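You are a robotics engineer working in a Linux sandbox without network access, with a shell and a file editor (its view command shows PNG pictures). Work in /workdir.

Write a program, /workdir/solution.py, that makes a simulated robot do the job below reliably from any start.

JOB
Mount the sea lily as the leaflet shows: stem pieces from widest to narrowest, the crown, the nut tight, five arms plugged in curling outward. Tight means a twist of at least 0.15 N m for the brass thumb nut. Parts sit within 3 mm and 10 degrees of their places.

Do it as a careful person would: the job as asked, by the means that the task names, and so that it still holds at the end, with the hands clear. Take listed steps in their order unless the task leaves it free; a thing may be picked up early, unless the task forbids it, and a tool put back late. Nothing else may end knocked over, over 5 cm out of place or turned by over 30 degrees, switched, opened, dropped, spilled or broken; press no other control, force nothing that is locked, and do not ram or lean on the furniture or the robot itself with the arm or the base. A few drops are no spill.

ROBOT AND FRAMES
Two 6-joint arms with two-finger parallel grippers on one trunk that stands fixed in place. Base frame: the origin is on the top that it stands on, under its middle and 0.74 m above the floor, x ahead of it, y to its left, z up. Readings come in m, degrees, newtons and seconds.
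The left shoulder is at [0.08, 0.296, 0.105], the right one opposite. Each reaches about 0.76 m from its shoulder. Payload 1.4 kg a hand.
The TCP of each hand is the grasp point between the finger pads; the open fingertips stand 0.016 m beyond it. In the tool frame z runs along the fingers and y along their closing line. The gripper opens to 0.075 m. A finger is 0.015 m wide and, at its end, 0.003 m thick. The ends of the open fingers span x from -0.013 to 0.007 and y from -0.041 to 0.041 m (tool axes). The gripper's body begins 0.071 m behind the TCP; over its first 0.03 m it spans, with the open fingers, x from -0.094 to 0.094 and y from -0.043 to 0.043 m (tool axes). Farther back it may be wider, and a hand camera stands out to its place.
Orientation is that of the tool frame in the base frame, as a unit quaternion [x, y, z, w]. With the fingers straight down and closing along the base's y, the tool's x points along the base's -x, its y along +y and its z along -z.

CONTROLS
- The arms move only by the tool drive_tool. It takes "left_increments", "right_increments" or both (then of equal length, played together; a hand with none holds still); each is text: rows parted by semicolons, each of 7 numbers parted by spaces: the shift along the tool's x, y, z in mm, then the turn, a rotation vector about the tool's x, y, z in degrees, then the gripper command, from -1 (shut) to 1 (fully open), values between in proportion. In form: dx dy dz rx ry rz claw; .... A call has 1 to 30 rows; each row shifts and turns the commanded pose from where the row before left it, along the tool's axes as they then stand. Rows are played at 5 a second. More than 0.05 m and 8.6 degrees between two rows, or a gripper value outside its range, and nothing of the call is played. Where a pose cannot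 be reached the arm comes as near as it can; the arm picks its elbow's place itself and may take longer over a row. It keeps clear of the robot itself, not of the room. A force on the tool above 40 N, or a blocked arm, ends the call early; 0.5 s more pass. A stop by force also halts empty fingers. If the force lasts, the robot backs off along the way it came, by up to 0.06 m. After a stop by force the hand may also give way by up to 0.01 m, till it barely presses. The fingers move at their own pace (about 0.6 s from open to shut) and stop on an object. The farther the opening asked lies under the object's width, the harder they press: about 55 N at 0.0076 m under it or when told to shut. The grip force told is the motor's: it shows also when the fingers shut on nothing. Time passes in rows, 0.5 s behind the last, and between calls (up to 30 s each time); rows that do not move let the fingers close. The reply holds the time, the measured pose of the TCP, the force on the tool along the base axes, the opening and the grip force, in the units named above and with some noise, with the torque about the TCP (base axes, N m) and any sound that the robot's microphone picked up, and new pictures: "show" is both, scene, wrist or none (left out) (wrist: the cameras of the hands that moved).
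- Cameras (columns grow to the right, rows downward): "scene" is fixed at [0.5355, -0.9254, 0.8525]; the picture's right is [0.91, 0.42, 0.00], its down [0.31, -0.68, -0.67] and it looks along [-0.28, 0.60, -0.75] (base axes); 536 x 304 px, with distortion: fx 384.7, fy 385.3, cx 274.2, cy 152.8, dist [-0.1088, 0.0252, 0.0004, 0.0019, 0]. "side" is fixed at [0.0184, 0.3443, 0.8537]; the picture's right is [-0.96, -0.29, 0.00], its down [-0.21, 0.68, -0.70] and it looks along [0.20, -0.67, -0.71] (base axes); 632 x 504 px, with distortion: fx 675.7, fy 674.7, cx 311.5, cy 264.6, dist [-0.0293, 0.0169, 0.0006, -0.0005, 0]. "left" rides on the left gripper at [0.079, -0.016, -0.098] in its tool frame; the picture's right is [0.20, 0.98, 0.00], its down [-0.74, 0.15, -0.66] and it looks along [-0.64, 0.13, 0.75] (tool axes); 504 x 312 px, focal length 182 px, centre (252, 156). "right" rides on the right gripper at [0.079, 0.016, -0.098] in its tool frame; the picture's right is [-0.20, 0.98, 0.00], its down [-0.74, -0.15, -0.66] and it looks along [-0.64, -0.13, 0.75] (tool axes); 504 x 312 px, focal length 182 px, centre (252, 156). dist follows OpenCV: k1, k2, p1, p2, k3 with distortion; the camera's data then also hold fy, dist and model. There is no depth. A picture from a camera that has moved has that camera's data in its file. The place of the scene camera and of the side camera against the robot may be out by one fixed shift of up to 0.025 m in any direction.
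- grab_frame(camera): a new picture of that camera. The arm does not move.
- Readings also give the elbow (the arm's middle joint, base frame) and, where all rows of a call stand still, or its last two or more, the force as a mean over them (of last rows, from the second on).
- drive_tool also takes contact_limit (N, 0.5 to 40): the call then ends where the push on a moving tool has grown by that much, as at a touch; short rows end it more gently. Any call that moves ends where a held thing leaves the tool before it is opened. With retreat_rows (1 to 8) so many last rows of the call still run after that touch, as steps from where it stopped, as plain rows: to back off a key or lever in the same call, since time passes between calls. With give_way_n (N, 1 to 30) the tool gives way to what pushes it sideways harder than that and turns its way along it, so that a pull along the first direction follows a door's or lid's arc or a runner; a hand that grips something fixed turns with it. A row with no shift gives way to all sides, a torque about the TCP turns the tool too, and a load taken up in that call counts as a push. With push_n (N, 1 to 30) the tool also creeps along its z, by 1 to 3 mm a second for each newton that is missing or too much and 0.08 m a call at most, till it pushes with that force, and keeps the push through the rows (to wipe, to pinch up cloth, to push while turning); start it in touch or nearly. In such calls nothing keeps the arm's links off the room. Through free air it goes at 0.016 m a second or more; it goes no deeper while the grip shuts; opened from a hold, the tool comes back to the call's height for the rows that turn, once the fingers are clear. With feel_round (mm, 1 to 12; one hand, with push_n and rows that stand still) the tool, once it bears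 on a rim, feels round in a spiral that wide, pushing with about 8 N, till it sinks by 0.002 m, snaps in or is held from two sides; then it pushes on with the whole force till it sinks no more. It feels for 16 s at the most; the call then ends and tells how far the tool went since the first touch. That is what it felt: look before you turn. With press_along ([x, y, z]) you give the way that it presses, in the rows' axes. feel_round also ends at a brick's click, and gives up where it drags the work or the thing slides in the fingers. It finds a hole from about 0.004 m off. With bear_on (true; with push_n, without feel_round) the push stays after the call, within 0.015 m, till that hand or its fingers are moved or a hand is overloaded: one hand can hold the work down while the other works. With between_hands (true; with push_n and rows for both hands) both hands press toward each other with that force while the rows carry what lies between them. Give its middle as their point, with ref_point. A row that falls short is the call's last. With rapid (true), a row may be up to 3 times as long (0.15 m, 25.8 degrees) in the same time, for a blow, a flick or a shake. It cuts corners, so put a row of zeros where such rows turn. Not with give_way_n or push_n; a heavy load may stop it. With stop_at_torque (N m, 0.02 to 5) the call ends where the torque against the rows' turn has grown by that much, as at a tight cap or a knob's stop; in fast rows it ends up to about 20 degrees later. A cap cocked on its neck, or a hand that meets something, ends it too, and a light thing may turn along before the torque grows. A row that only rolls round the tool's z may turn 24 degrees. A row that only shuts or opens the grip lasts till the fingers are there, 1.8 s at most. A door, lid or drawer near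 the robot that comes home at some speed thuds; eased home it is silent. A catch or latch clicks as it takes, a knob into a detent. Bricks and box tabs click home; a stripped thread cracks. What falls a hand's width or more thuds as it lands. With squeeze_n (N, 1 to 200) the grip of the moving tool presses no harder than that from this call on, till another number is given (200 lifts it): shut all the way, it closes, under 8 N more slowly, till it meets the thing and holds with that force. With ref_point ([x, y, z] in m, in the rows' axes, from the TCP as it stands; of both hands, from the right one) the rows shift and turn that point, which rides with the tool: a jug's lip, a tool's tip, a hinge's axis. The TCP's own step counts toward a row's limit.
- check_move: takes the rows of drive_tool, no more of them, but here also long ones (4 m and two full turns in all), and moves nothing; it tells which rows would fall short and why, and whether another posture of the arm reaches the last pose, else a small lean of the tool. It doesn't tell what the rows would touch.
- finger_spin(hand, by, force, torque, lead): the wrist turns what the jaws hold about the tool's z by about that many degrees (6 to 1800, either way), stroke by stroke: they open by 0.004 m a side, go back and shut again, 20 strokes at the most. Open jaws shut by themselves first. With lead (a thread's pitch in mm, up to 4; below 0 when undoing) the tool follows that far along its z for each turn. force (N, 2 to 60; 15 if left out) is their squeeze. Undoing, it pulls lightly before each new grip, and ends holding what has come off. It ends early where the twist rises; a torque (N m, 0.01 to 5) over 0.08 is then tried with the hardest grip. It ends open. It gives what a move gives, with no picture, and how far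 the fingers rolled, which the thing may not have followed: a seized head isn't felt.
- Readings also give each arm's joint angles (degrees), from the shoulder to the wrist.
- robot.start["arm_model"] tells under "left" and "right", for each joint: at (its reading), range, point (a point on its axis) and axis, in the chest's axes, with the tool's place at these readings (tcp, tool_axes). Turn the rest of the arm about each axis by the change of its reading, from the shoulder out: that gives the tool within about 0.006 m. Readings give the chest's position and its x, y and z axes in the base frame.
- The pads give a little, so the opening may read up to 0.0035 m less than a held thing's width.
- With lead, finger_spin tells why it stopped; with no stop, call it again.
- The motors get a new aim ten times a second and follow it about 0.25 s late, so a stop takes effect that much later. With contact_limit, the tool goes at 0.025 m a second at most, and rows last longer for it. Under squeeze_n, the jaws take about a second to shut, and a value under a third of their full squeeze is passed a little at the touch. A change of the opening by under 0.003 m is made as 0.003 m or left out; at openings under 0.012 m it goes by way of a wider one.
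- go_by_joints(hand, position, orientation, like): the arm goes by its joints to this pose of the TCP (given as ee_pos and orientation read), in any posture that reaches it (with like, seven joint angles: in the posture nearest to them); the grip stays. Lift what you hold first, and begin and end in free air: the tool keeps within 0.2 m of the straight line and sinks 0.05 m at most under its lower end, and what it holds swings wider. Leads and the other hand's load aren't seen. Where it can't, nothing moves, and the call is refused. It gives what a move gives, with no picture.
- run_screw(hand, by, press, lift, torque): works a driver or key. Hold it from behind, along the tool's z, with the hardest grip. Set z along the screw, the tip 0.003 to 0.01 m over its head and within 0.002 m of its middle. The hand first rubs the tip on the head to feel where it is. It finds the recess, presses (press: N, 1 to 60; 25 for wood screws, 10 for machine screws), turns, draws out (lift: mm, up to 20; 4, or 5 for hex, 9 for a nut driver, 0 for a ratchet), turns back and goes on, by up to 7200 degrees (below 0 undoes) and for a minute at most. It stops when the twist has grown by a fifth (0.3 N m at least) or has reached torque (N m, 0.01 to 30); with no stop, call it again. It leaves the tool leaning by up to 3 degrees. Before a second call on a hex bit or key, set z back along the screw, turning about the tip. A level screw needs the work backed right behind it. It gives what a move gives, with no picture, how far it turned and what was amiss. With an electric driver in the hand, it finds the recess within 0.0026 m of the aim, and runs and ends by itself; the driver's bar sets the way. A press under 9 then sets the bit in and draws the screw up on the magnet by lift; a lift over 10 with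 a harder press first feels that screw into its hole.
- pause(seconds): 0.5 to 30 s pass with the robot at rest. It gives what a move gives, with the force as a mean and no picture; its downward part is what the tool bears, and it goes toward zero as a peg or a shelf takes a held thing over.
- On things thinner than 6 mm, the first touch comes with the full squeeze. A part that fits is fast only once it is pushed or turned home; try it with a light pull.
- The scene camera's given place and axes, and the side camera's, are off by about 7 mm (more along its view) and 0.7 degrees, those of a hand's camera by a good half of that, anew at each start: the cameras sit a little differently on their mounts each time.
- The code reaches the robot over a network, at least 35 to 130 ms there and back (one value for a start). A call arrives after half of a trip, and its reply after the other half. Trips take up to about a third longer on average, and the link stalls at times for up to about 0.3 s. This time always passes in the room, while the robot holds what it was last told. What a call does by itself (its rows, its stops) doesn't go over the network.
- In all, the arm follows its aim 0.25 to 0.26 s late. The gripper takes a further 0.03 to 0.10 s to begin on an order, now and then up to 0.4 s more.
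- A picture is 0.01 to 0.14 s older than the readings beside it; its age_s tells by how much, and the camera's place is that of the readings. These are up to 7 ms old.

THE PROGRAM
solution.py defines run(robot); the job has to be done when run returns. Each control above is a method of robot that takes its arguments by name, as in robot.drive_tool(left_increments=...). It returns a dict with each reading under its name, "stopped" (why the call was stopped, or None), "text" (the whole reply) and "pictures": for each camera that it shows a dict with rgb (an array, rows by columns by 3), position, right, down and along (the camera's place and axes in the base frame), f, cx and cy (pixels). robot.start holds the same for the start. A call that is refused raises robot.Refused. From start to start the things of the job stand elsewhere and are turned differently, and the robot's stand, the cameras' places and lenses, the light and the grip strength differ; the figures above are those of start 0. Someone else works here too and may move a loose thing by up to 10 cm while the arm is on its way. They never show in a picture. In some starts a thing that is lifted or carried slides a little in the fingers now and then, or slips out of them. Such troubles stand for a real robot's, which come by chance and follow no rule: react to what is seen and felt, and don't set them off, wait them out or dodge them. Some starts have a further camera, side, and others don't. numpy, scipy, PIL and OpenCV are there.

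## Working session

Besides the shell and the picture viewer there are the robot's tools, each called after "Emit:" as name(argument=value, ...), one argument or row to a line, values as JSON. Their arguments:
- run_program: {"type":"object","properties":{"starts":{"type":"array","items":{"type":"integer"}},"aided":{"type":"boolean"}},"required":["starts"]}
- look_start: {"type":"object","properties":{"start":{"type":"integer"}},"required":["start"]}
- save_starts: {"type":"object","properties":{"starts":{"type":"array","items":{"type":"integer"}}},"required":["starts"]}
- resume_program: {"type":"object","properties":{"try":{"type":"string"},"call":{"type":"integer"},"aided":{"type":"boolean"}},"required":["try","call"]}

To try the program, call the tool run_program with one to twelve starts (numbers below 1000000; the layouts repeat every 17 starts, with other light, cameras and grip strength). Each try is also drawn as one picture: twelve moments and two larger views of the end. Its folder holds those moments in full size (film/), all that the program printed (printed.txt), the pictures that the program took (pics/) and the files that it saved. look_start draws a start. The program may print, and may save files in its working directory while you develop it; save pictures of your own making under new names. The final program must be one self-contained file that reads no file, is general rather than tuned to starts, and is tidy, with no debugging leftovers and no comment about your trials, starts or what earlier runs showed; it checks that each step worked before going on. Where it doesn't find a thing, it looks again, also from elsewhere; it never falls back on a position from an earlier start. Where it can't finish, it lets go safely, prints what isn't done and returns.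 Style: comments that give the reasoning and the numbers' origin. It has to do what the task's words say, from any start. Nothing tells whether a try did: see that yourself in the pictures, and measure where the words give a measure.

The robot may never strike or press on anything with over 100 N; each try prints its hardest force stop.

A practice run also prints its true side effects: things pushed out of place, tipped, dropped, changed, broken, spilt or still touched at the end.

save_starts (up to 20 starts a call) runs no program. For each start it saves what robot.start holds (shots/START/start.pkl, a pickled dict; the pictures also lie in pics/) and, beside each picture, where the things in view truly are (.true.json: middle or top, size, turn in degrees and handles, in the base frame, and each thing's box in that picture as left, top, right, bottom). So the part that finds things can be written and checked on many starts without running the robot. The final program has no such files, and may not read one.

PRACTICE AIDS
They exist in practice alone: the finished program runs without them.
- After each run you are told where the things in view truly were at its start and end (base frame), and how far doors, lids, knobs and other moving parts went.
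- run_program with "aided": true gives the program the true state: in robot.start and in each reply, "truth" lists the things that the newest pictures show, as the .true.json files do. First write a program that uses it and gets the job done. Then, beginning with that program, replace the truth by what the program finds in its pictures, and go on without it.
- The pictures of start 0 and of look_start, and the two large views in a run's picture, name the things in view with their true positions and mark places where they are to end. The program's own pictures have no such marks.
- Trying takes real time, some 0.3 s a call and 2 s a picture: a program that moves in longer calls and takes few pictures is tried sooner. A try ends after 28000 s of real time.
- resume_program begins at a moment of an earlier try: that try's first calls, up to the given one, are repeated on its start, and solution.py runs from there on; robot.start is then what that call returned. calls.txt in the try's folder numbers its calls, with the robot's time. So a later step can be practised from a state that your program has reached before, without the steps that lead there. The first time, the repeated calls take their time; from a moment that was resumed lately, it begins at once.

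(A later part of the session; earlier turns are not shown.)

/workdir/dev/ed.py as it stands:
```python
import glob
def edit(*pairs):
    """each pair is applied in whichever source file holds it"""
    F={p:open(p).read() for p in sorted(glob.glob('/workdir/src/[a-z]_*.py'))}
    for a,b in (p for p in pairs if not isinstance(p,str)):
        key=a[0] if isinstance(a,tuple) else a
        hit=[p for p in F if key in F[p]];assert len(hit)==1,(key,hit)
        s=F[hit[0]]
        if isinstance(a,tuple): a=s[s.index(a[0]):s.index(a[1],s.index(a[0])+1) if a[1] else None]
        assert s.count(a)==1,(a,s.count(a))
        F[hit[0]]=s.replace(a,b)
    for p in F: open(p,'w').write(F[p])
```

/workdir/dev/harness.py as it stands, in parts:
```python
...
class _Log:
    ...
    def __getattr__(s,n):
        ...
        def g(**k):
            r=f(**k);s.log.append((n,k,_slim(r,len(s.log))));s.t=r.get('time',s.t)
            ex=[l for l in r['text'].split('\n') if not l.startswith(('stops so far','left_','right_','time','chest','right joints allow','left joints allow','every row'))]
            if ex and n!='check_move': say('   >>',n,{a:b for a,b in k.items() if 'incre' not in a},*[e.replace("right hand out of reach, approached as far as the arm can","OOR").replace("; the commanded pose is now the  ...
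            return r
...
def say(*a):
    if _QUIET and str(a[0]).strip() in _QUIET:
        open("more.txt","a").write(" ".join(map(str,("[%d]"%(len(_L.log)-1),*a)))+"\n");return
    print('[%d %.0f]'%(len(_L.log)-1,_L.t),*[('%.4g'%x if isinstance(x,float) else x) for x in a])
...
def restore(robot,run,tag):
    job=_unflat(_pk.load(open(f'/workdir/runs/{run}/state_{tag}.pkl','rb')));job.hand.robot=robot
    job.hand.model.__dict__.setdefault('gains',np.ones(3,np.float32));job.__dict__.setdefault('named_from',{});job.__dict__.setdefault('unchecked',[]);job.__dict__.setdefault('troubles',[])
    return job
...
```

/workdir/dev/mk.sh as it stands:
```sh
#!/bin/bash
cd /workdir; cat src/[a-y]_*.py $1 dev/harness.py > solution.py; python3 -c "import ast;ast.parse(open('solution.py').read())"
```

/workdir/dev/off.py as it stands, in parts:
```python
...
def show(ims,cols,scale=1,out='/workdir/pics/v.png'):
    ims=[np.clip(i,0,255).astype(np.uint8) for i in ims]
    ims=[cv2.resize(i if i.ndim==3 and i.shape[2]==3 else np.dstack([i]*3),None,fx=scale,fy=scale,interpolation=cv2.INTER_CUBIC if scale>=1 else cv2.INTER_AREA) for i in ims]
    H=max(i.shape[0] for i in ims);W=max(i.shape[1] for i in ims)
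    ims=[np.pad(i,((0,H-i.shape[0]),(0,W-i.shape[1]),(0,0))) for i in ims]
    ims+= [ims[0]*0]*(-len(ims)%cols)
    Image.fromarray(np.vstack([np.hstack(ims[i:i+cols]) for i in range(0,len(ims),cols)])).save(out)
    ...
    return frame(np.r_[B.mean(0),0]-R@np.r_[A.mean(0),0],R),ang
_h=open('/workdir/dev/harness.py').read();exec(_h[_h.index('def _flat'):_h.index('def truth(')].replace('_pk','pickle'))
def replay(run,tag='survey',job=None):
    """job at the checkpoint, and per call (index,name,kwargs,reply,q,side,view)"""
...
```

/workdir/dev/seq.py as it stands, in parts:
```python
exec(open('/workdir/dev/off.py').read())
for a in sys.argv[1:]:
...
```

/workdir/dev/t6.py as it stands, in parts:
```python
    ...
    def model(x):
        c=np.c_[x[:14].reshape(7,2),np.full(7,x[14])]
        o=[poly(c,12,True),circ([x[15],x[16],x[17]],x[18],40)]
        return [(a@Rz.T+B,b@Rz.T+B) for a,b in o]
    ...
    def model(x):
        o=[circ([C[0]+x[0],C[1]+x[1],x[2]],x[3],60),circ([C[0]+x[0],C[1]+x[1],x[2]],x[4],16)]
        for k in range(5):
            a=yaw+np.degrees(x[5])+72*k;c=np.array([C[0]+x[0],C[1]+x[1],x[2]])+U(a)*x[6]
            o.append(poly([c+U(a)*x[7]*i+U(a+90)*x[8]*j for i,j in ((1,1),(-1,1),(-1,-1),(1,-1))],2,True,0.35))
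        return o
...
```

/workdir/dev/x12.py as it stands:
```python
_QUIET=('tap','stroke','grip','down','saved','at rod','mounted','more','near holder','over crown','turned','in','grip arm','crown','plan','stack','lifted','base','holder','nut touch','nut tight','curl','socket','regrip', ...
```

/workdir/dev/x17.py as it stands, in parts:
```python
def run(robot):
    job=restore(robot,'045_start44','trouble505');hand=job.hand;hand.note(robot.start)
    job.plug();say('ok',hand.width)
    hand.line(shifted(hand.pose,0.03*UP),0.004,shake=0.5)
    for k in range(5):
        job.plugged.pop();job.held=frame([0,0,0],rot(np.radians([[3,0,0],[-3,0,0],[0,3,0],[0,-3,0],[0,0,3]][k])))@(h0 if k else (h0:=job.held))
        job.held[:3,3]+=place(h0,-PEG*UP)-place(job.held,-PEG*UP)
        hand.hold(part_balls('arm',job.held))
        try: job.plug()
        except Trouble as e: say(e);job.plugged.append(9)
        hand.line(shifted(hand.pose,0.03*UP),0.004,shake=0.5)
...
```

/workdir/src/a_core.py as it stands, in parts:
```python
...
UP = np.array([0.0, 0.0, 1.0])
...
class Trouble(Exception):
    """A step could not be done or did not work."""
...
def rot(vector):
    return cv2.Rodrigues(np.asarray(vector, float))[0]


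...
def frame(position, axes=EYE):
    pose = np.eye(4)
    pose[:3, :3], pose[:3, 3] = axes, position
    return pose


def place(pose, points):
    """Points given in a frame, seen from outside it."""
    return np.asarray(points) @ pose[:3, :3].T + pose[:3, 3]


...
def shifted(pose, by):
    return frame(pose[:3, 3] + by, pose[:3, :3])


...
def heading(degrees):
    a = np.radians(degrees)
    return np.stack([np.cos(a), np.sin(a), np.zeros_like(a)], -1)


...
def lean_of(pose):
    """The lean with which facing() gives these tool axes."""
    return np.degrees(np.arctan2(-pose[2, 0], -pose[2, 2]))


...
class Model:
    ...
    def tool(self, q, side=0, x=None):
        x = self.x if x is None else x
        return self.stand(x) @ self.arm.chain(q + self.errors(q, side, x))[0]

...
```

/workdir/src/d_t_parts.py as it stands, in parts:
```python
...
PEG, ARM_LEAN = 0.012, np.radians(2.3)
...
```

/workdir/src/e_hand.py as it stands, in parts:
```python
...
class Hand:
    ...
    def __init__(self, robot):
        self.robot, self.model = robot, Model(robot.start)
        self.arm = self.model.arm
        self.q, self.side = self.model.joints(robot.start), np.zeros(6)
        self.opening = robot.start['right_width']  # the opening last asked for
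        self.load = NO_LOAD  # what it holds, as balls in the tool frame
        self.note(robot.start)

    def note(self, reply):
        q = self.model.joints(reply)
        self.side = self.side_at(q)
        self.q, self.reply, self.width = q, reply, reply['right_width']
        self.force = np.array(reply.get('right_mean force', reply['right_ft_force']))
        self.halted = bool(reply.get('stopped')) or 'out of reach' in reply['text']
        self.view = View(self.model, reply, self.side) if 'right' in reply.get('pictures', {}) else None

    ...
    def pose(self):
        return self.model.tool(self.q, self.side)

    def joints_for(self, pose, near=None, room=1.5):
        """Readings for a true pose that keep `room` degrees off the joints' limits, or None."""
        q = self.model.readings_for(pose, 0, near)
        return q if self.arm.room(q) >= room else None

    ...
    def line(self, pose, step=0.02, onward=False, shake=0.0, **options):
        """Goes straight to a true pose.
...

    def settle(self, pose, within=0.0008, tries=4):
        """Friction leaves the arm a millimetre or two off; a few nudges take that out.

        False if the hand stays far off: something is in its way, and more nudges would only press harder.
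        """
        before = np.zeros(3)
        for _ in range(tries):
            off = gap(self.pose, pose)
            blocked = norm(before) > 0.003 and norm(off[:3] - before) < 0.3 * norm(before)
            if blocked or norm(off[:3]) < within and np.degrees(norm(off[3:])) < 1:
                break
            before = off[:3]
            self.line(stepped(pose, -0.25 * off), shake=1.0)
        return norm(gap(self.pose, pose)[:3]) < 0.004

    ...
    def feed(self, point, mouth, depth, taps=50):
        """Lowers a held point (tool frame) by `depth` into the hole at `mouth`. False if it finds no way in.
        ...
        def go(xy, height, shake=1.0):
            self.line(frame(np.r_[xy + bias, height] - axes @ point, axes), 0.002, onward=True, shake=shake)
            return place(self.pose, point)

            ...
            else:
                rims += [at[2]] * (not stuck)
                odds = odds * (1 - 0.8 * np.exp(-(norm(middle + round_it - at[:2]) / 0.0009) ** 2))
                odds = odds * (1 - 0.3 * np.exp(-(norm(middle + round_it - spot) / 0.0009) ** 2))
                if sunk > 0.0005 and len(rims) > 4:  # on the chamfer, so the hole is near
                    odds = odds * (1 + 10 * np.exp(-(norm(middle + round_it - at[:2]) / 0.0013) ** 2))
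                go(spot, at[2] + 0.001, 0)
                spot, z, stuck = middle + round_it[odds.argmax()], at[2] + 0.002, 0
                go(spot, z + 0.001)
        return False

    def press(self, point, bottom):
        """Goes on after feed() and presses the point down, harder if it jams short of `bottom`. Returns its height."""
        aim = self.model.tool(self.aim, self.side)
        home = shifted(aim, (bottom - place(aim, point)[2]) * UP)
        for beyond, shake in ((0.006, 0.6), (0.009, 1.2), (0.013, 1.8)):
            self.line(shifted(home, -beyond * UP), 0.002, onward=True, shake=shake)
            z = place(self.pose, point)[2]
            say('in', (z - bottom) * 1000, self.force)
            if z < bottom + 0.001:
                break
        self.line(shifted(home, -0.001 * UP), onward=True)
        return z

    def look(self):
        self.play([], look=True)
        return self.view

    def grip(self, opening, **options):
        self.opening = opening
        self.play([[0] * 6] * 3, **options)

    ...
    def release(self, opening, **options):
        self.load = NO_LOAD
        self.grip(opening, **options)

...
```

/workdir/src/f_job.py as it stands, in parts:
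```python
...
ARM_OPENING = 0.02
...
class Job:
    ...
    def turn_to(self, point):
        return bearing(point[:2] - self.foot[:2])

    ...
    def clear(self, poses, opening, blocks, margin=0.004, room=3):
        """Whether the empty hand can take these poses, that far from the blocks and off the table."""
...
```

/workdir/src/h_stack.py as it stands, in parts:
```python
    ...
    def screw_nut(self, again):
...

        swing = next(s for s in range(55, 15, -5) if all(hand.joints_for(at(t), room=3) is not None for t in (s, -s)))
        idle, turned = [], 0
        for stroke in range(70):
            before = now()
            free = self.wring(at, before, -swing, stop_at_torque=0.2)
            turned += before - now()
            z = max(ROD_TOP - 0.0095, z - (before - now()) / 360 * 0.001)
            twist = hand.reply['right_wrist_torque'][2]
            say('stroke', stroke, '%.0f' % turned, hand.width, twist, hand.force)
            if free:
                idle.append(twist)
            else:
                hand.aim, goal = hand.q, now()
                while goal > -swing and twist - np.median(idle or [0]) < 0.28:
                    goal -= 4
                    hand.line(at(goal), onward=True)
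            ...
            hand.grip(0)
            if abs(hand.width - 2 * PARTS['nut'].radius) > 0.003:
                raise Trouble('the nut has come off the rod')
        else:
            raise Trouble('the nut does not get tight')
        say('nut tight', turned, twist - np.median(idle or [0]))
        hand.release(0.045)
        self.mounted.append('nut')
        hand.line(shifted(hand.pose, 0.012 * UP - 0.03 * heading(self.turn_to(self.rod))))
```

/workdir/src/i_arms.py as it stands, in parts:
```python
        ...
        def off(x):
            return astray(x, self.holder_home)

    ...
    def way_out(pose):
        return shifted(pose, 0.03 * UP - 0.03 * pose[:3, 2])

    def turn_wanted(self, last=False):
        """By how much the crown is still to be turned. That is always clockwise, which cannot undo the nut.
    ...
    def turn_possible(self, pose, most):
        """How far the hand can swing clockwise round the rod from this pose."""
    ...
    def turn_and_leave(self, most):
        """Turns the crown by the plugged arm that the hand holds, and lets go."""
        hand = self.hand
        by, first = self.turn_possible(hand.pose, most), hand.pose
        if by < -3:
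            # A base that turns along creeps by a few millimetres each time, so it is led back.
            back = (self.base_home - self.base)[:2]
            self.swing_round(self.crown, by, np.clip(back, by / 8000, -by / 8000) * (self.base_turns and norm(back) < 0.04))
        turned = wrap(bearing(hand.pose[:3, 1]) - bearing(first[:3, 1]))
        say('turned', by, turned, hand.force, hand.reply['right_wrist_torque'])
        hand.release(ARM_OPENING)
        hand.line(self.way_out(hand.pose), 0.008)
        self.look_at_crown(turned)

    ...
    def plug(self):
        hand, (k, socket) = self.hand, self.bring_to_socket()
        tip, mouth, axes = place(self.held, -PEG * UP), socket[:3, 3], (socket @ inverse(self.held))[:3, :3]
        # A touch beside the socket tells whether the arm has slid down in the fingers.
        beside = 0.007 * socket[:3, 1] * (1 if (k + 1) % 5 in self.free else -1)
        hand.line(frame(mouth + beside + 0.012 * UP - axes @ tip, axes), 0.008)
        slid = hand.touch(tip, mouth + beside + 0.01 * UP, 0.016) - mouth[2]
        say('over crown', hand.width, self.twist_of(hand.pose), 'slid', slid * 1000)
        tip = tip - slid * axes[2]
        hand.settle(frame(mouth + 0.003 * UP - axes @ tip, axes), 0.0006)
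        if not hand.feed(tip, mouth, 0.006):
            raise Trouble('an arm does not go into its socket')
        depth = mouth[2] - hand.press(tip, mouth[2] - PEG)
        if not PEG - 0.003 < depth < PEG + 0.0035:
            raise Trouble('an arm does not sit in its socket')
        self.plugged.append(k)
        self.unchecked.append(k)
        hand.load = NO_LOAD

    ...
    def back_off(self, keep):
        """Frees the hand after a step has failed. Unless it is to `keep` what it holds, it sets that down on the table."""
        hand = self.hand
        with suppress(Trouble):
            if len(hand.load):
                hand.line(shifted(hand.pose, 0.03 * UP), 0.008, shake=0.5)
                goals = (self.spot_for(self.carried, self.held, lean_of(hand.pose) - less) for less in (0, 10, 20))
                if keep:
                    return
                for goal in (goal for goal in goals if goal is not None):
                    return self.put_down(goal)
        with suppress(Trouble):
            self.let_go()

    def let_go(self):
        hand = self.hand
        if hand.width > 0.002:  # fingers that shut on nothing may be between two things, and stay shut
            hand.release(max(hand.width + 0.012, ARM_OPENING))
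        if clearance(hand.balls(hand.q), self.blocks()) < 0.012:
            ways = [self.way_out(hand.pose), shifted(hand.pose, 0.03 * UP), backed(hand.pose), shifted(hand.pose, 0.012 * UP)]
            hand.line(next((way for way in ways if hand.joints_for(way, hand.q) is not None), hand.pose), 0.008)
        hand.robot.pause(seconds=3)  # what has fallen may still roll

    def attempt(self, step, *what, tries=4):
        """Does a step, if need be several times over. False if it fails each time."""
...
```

Emit:
resume_program(
  try="045_start44",
  call=490,
)

```text
start 44: the program ran to its end; ended at 1152 s after 79 calls; force stops 0; side effects: lily arm2 is still touched; picture: runs/046_start44/film.png
truly, at the start (base frame, m): sea lily base middle [0.34, -0.251, 0.088], turned -64.0 degrees; widest stem piece middle [0.134, -0.262, 0.01], turned -58.0 degrees; wide stem piece middle [0.237, -0.131, 0.01], turned -50.0 degrees; middling stem piece middle [0.149, -0.046, 0.01], turned -9.0 degrees; narrow stem piece middle [0.241, -0.407, 0.01], turned -66.0 degrees; narrowest stem piece middle [0.181, -0.19, 0.01], turned -67.0 degrees; sea lily crown middle [0.376, -0.489, 0.015], turned -53.0 degrees; feathery arm middle [0.567, -0.356, 0.056], turned 17.0 degrees; feathery arm middle [0.577, -0.389, 0.056], turned 17.0 degrees; feathery arm middle [0.587, -0.421, 0.056], turned 17.0 degrees; feathery arm middle [0.597, -0.454, 0.056], turned 17.0 degrees; feathery arm middle [0.607, -0.486, 0.056], turned 17.0 degrees; brass thumb nut middle [0.317, -0.4, 0.006], turned -115.0 degrees; arm holder middle [0.569, -0.427, 0.011], turned -73.0 degrees
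truly, at the end (base frame, m): sea lily base middle [0.261, -0.226, 0.088], turned 163.0 degrees; widest stem piece middle [0.262, -0.223, 0.046], turned 174.0 degrees; wide stem piece middle [0.261, -0.223, 0.066], turned 140.0 degrees; middling stem piece middle [0.261, -0.223, 0.086], turned 160.0 degrees; narrow stem piece middle [0.262, -0.222, 0.106], turned -93.0 degrees; narrowest stem piece middle [0.261, -0.223, 0.126], turned 144.0 degrees; sea lily crown middle [0.262, -0.223, 0.151], turned -126.0 degrees; feathery arm middle [0.229, -0.246, 0.201], turned -144.0 degrees; feathery arm middle [0.273, -0.261, 0.201], turned -72.0 degrees; feathery arm middle [0.362, -0.213, 0.276], turned 51.0 degrees; feathery arm middle [0.596, -0.457, 0.056], turned 18.0 degrees; feathery arm middle [0.606, -0.489, 0.056], turned 18.0 degrees; brass thumb nut middle [0.261, -0.223, 0.172], turned 125.0 degrees; sea lily leaflet middle [0.613, -0.137, 0.133], turned -45.0 degrees; arm holder middle [0.568, -0.429, 0.011], turned -72.0 degrees
[9 1007] over crown 0.0055 32.37 slid -0.1578
[16 1021] in 3.315 [-0.8 -0.8  5.8]
[17 1023] in 3.148 [-1.6 -1.   5.6]
[18 1025] in 2.623 [-5.2 -0.7  6. ]
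[19 1026] ok 0.0055
[27 1040] over crown 0.0055 35.12 slid 4.223
[50 1083] in 2.458 [ 0.1 -1.6  5.2]
[51 1085] in -0.5875 [-2.8  0.1  1.5]
[54 1091] no rim
[57 1101] the arm met something on its way
[65 1118] felt nothing where the part is to go
[74 1136] felt nothing where the part is to go
[76 1140] no rim
[78 1149] the arm met something on its way
```

```bash
cd /workdir && cat > /tmp/n7.py <<'E'
exec(open('/workdir/dev/off.py').read())
job,out=replay('046_start44',job=restore(None,'045_start44','trouble505'))
V=[o for o in out[1:] if o and o['v'] is not None]
ims=[]
for o in V:
    im=o['v'].rgb.clip(0,255).astype(np.uint8).copy();cv2.putText(im,str(o['i']),(5,25),0,0.9,(0,255,255),2);ims.append(im)
show(ims,3,0.9)
for o in out[14:22]+out[49:60]: print(o['i'],(o['pose'][:3,3]*1000).round(1),'lean %.1f'%lean_of(o['pose']),o['r']['right_ft_force'],o['r']['right_wrist_torque'],o['r']['right_width'])
E
python3 /tmp/n7.py
```

```text
14 [ 327.9 -229.3  223.1] lean 44.8 [0.7, -0.1, 1.2] [0.01, -0.01, 0.03] 0.0055
15 [ 327.9 -228.8  217.3] lean 44.9 [0.7, 0.1, 0.0] [0.05, 0.05, 0.0] 0.0055
16 [ 326.6 -229.2  216.6] lean 46.2 [-0.8, -0.8, 5.8] [0.0, 0.29, -0.06] 0.0055
17 [ 326.4 -229.1  216.4] lean 46.4 [-1.6, -1.0, 5.6] [-0.03, 0.34, 0.02] 0.0055
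18 [ 325.5 -229.1  215.8] lean 47.0 [-5.2, -0.7, 6.0] [-0.14, 0.29, -0.01] 0.0055
19 [ 327.  -229.1  216.4] lean 45.9 [-2.5, 0.2, -0.8] [0.04, 0.0, -0.03] 0.0055
20 [ 328.3 -231.3  241.6] lean 44.8 [1.1, 0.4, 1.4] [-0.02, 0.0, -0.08] 0.0055
21 [ 328.7 -229.8  251.1] lean 44.6 [-1.7, 0.1, -1.5] [-0.02, 0.03, -0.04] 0.0055
49 [ 330.1 -230.4  223.5] lean 44.9 [-3.8, 0.3, -3.8] [-0.02, -0.04, -0.04] 0.0055
50 [ 329.1 -230.4  219.5] lean 45.5 [0.1, -1.6, 5.2] [-0.1, 0.08, 0.01] 0.0055
51 [ 328.7 -229.7  216.4] lean 45.6 [-2.8, 0.1, 1.5] [-0.16, -0.17, -0.16] 0.0055
52 [ 329.4 -230.4  216.9] lean 44.9 [-2.6, 0.6, -2.9] [0.0, -0.35, -0.26] 0.0057
53 [ 329.7 -237.6  220.7] lean 40.0 [0.7, 0.3, -11.9] [-0.05, -0.54, 0.05] 0.0057
54 [ 309.7 -233.6  235.1] lean 39.1 [1.2, -0.1, -13.3] [0.19, -0.52, 0.02] 0.0055
55 [ 233.9 -269.8  234.6] lean 26.9 [0.4, 0.4, -13.1] [0.08, -0.61, 0.03] 0.0055
56 [ 289.  -173.7  250.1] lean 36.9 [-0.1, -1.1, 1.0] [0.01, 0.06, 0.0] 0.0055
57 [ 254.2 -258.1  257.4] lean 34.5 [0.2, 2.5, 1.1] [-0.02, 0.05, -0.1] 0.0055
58 [ 253.3 -258.2  286.5] lean 34.0 [0.4, 0.8, -0.3] [0.01, -0.01, -0.05] 0.0055
59 [ 323.1 -231.4  252.6] lean 47.2 [0.0, 0.5, 0.9] [-0.02, 0.04, 0.0] 0.0055
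```

View /workdir/pics/v.png

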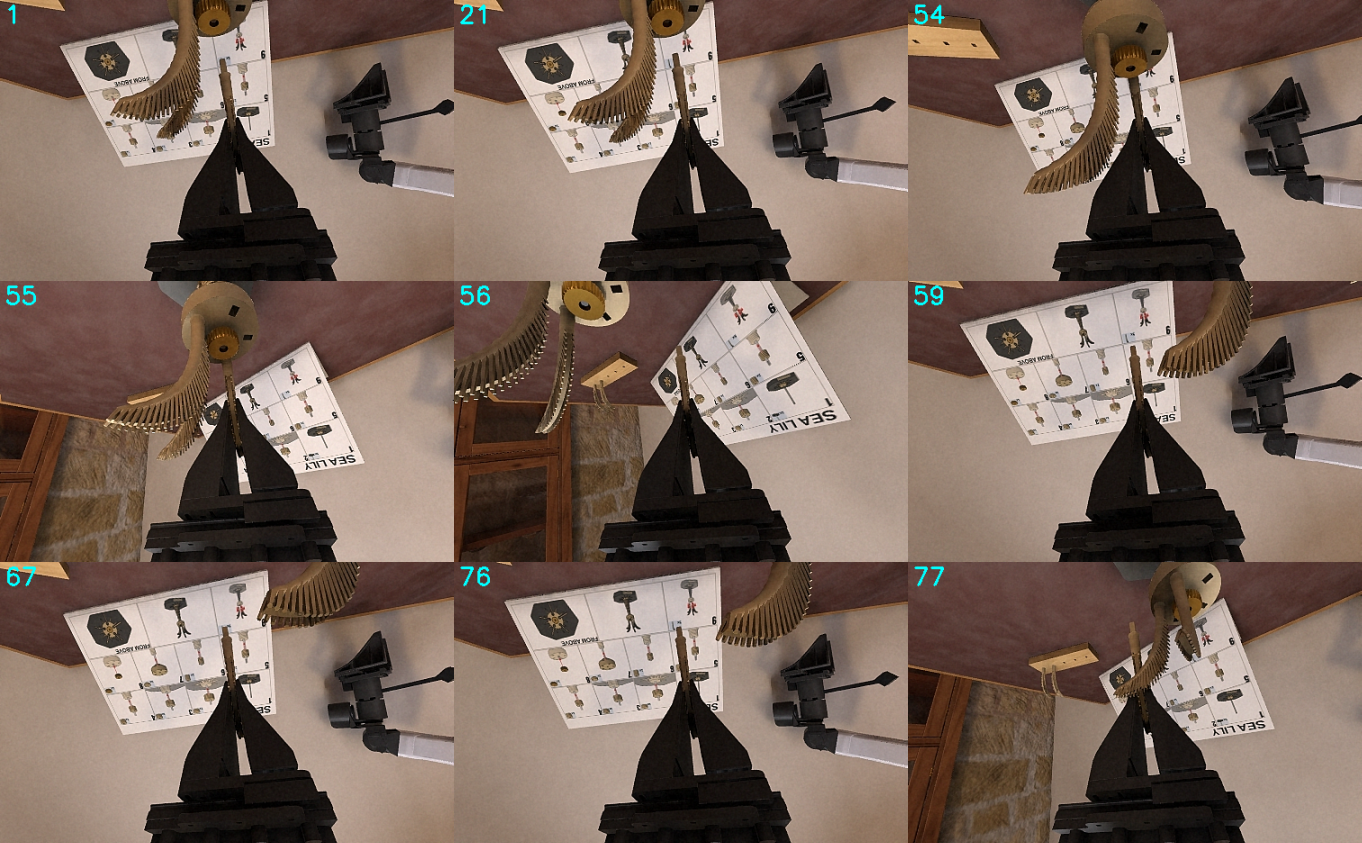

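```bash
cd /workdir && cat > /tmp/e4.py <<'E'
exec(open('dev/ed.py').read())
edit(
(("    def press(self, point, bottom):","    def look(self):"),'''    def press(self, point, bottom):
        """Goes on after feed() and presses the point on `bottom` with a few newtons. Returns how low it got."""
        aim = self.model.tool(self.aim, self.side)
        level = shifted(aim, -place(aim, point)[2] * UP)
        self.line(shifted(level, (bottom - 0.006) * UP), 0.002, onward=True, shake=0.6)
        z = place(self.pose, point)[2]
        say('in', (z - bottom) * 1000, self.force)
        self.line(shifted(level, (z - 0.001) * UP), onward=True)
        return z

    def draw_up(self):
        """Lifts the load clear. False if a light pull shows that it has jammed, and would take the whole lily along."""
        start = self.pose
        self.line(shifted(start, 0.012 * UP), 0.003, shake=1.0)
        free = self.pose[2, 3] > start[2, 3] + 0.007
        self.line(shifted(start, 0.03 * free * UP), 0.006, onward=True, shake=0.5)
        return free

'''),
("""                go(spot, z + 0.001)
        return False
""","""                go(spot, z + 0.001)
        go(spot, z, 0)
        return False
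"""),
(("""        if not hand.feed(tip, mouth, 0.006):""","        self.plugged.append(k)"),"""        if not hand.feed(tip, mouth, 0.006) and hand.draw_up():
            raise Trouble('an arm does not go into its socket')
        depth = mouth[2] - hand.press(tip, mouth[2] - PEG)
        if depth > PEG + 0.0035:
            raise Trouble('an arm went past its socket')
        if depth < PEG - 0.001:  # Held a little aslant, the peg jams. Let go of, it drops home.
            say('JAM', depth)
            hand.release(ARM_OPENING)
            hand.grip(0)
            hand.press(tip, mouth[2] - PEG)
"""),
("        by, first = self.turn_possible(hand.pose, most), hand.pose\n        if by < -3:","        by, first = self.turn_possible(hand.pose, most), hand.pose\n        if by < -3 and hand.width > 0.004:"),
("""            if len(hand.load):
                hand.line(shifted(hand.pose, 0.03 * UP), 0.008, shake=0.5)
""","""            if len(hand.load) and hand.draw_up():
"""),
)
E
python3 /tmp/e4.py; cat > dev/x17.py <<'E'
def run(robot):
    tag='trouble505' if robot.start['time']<1100 else 'trouble590'
    job=restore(robot,'045_start44',tag);hand=job.hand;hand.note(robot.start)
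    job.plug();say('ok',hand.width)
    job.turn_and_leave(job.turn_wanted())
_QUIET=('tap',)
E
dev/mk.sh dev/x17.py; grep -B3 -E "^\[582\]" runs/045_start44/more.txt | cut -c1-100; sed -n 570,577p runs/045_start44/calls.txt
```

```text
[564] near holder [-1.33 -1.09  8.1 ]
[570] grip arm 4 42 0.0057 [30.77 -0.92 30.6 ]
[572] lifted 0.9722222222222222 [-0.23  1.03 -0.94  0.04] -1.457778392885513 []
[582] over crown 0.0057 39.68631884569919 slid 0.6517151677206123
570 1190.0 s drive_tool
571 1190.7 s drive_tool
572 1194.1 s drive_tool
573 1195.1 s drive_tool
574 1202.1 s drive_tool
575 1206.5 s drive_tool
576 1207.7 s drive_tool
577 1209.4 s drive_tool
```

Emit:
resume_program(
  try="045_start44",
  call=490,
)

```text
start 44: the program ran to its end; ended at 1039 s after 20 calls; force stops 0; side effects: none; picture: runs/047_start44/film.png
truly, at the start (base frame, m): sea lily base middle [0.34, -0.251, 0.088], turned -64.0 degrees; widest stem piece middle [0.134, -0.262, 0.01], turned -58.0 degrees; wide stem piece middle [0.237, -0.131, 0.01], turned -50.0 degrees; middling stem piece middle [0.149, -0.046, 0.01], turned -9.0 degrees; narrow stem piece middle [0.241, -0.407, 0.01], turned -66.0 degrees; narrowest stem piece middle [0.181, -0.19, 0.01], turned -67.0 degrees; sea lily crown middle [0.376, -0.489, 0.015], turned -53.0 degrees; feathery arm middle [0.567, -0.356, 0.056], turned 17.0 degrees; feathery arm middle [0.577, -0.389, 0.056], turned 17.0 degrees; feathery arm middle [0.587, -0.421, 0.056], turned 17.0 degrees; feathery arm middle [0.597, -0.454, 0.056], turned 17.0 degrees; feathery arm middle [0.607, -0.486, 0.056], turned 17.0 degrees; brass thumb nut middle [0.317, -0.4, 0.006], turned -115.0 degrees; arm holder middle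 [0.569, -0.427, 0.011], turned -73.0 degrees
truly, at the end (base frame, m): sea lily base middle [0.335, -0.25, 0.088], turned 142.0 degrees; widest stem piece middle [0.336, -0.248, 0.046], turned 152.0 degrees; wide stem piece middle [0.335, -0.247, 0.066], turned 119.0 degrees; middling stem piece middle [0.336, -0.248, 0.086], turned 138.0 degrees; narrow stem piece middle [0.336, -0.247, 0.106], turned -114.0 degrees; narrowest stem piece middle [0.335, -0.248, 0.126], turned 122.0 degrees; sea lily crown middle [0.336, -0.248, 0.151], turned -148.0 degrees; feathery arm middle [0.297, -0.259, 0.201], turned -166.0 degrees; feathery arm middle [0.334, -0.288, 0.201], turned -94.0 degrees; feathery arm middle [0.372, -0.264, 0.201], turned -22.0 degrees; feathery arm middle [0.596, -0.457, 0.056], turned 18.0 degrees; feathery arm middle [0.606, -0.489, 0.056], turned 18.0 degrees; brass thumb nut middle [0.336, -0.248, 0.172], turned 103.0 degrees; sea lily leaflet middle [0.613, -0.137, 0.133], turned -45.0 degrees; arm holder middle [0.568, -0.429, 0.011], turned -72.0 degrees
[8 1005] over crown 0.0055 32.45 slid 0.2023
[13 1016] in -0.2475 [-4.3  2.3 -1.5]
[14 1017] ok 0.0055
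[15 1023] turned -80 -76.44 [-1.3 -4.2 -1.8] [0.06, -0.17, 0.83]
[19 1034] base [  0.84  -1.71 -69.42] []
[20 1039] crown [2, 3] [0.47 0.36] -92.32 0.8748 0.8438 []
[20 1039] socket 0 0.91541874
```

```bash
cd /workdir && cat > dev/x17.py <<'E'
_plug=Job.plug
_T=[[2.5,0,0],[0,3,0],[0,-3,0],[-2.5,0,0]]*3
def plug(job):
    h0=job.held
    job.held=frame([0,0,0],rot(np.radians(_T.pop(0))))@h0
    job.held[:3,3]+=place(h0,-PEG*UP)-place(job.held,-PEG*UP)
    try: _plug(job)
    finally: job.held=h0
Job.plug=plug
def run(robot):
    job=restore(robot,'045_start44','trouble505');hand=job.hand;hand.note(robot.start)
    for k in range(3): job.attempt(job.plug_arm)
_QUIET=('tap','near holder','grip arm','lifted','base','crown','socket','holder','curl','drag','dragged','saved','turned')
E
dev/mk.sh dev/x17.py
```

```text
(no output)
```

Emit:
resume_program(
  try="045_start44",
  call=490,
)

```text
start 44: the program ran to its end; ended at 1205 s after 90 calls; force stops 0; side effects: none; picture: runs/048_start44/film.png
truly, at the start (base frame, m): sea lily base middle [0.34, -0.251, 0.088], turned -64.0 degrees; widest stem piece middle [0.134, -0.262, 0.01], turned -58.0 degrees; wide stem piece middle [0.237, -0.131, 0.01], turned -50.0 degrees; middling stem piece middle [0.149, -0.046, 0.01], turned -9.0 degrees; narrow stem piece middle [0.241, -0.407, 0.01], turned -66.0 degrees; narrowest stem piece middle [0.181, -0.19, 0.01], turned -67.0 degrees; sea lily crown middle [0.376, -0.489, 0.015], turned -53.0 degrees; feathery arm middle [0.567, -0.356, 0.056], turned 17.0 degrees; feathery arm middle [0.577, -0.389, 0.056], turned 17.0 degrees; feathery arm middle [0.587, -0.421, 0.056], turned 17.0 degrees; feathery arm middle [0.597, -0.454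, 0.056], turned 17.0 degrees; feathery arm middle [0.607, -0.486, 0.056], turned 17.0 degrees; brass thumb nut middle [0.317, -0.4, 0.006], turned -115.0 degrees; arm holder middle [0.569, -0.427, 0.011], turned -73.0 degrees
truly, at the end (base frame, m): sea lily base middle [0.339, -0.248, 0.088], turned -5.0 degrees; widest stem piece middle [0.339, -0.251, 0.046], turned 6.0 degrees; wide stem piece middle [0.34, -0.251, 0.066], turned -28.0 degrees; middling stem piece middle [0.339, -0.251, 0.086], turned -9.0 degrees; narrow stem piece middle [0.339, -0.252, 0.106], turned 99.0 degrees; narrowest stem piece middle [0.34, -0.251, 0.126], turned -25.0 degrees; sea lily crown middle [0.339, -0.251, 0.151], turned 65.0 degrees; feathery arm middle [0.366, -0.222, 0.201], turned 47.0 degrees; feathery arm middle [0.319, -0.217, 0.201], turned 119.0 degrees; feathery arm middle [0.3, -0.258, 0.201], turned -169.0 degrees; feathery arm middle [0.334, -0.29, 0.201], turned -97.0 degrees; feathery arm middle [0.375, -0.269, 0.201], turned -25.0 degrees; brass thumb nut middle [0.339, -0.251, 0.172], turned -44.0 degrees; arm holder middle [0.567, -0.427, 0.011], turned -72.0 degrees; sea lily leaflet middle [0.613, -0.137, 0.133], turned -45.0 degrees
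[8 1005] over crown 0.0055 34.69 slid 0.722
[13 1016] in -0.3949 [-0.7  0.3  2.7]
[38 1084] over crown 0.0057 36.44 slid 1.043
[45 1098] in 3.594 [-1.5 -0.9  4.1]
[46 1098] JAM 0.008406
[49 1103] in 2.297 [-2.1 -1.2  3.5]
[52 1112]    >> drive_tool {} OOR: row 1 (row 1: the arm can't take that pose from this posture; short by 0.0 m and 3.0 degrees)
[75 1170] over crown 0.0055 36.77 slid 1.151
[81 1182] in 1.935 [-1.4 -1.5  2.6]
[82 1183] JAM 0.01007
[85 1188] in 2.26 [-2.5 -0.6  2.7]
```

```bash
cd /workdir && cat > /tmp/e5.py <<'E'
exec(open('dev/ed.py').read())
edit(
("    def settle(self, pose,",'''    def withdraw(self, pose):
        """After a strain the wrist's command may lie past its limit. That ends the call but resets the command."""
        if not self.line(pose, 0.008) and not self.reply['stopped']:
            self.line(pose, 0.008)

    def settle(self, pose,'''),
("hand.line(shifted(hand.pose, 0.012 * UP - 0.03 * heading(self.turn_to(self.rod))))","hand.withdraw(shifted(hand.pose, 0.012 * UP - 0.03 * heading(self.turn_to(self.rod))))"),
("hand.line(self.way_out(hand.pose), 0.008)","hand.withdraw(self.way_out(hand.pose))"),
("hand.line(next((way for way in ways if hand.joints_for(way, hand.q) is not None), hand.pose), 0.008)","hand.withdraw(next((way for way in ways if hand.joints_for(way, hand.q) is not None), hand.pose))"),
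)
E
python3 /tmp/e5.py; sed -i "s/_QUIET=('tap',/_QUIET=('tap','align',/" dev/x12.py
python3 - <<'E'
s=open('/workdir/dev/harness.py').read()
s=s.replace("if ex and n!='check_move':","if ex and n!='check_move' and 'stop_at_torque' not in k:")
open('/workdir/dev/harness.py','w').write(s)
E
dev/mk.sh dev/x12.py
```

```text
(no output)
```

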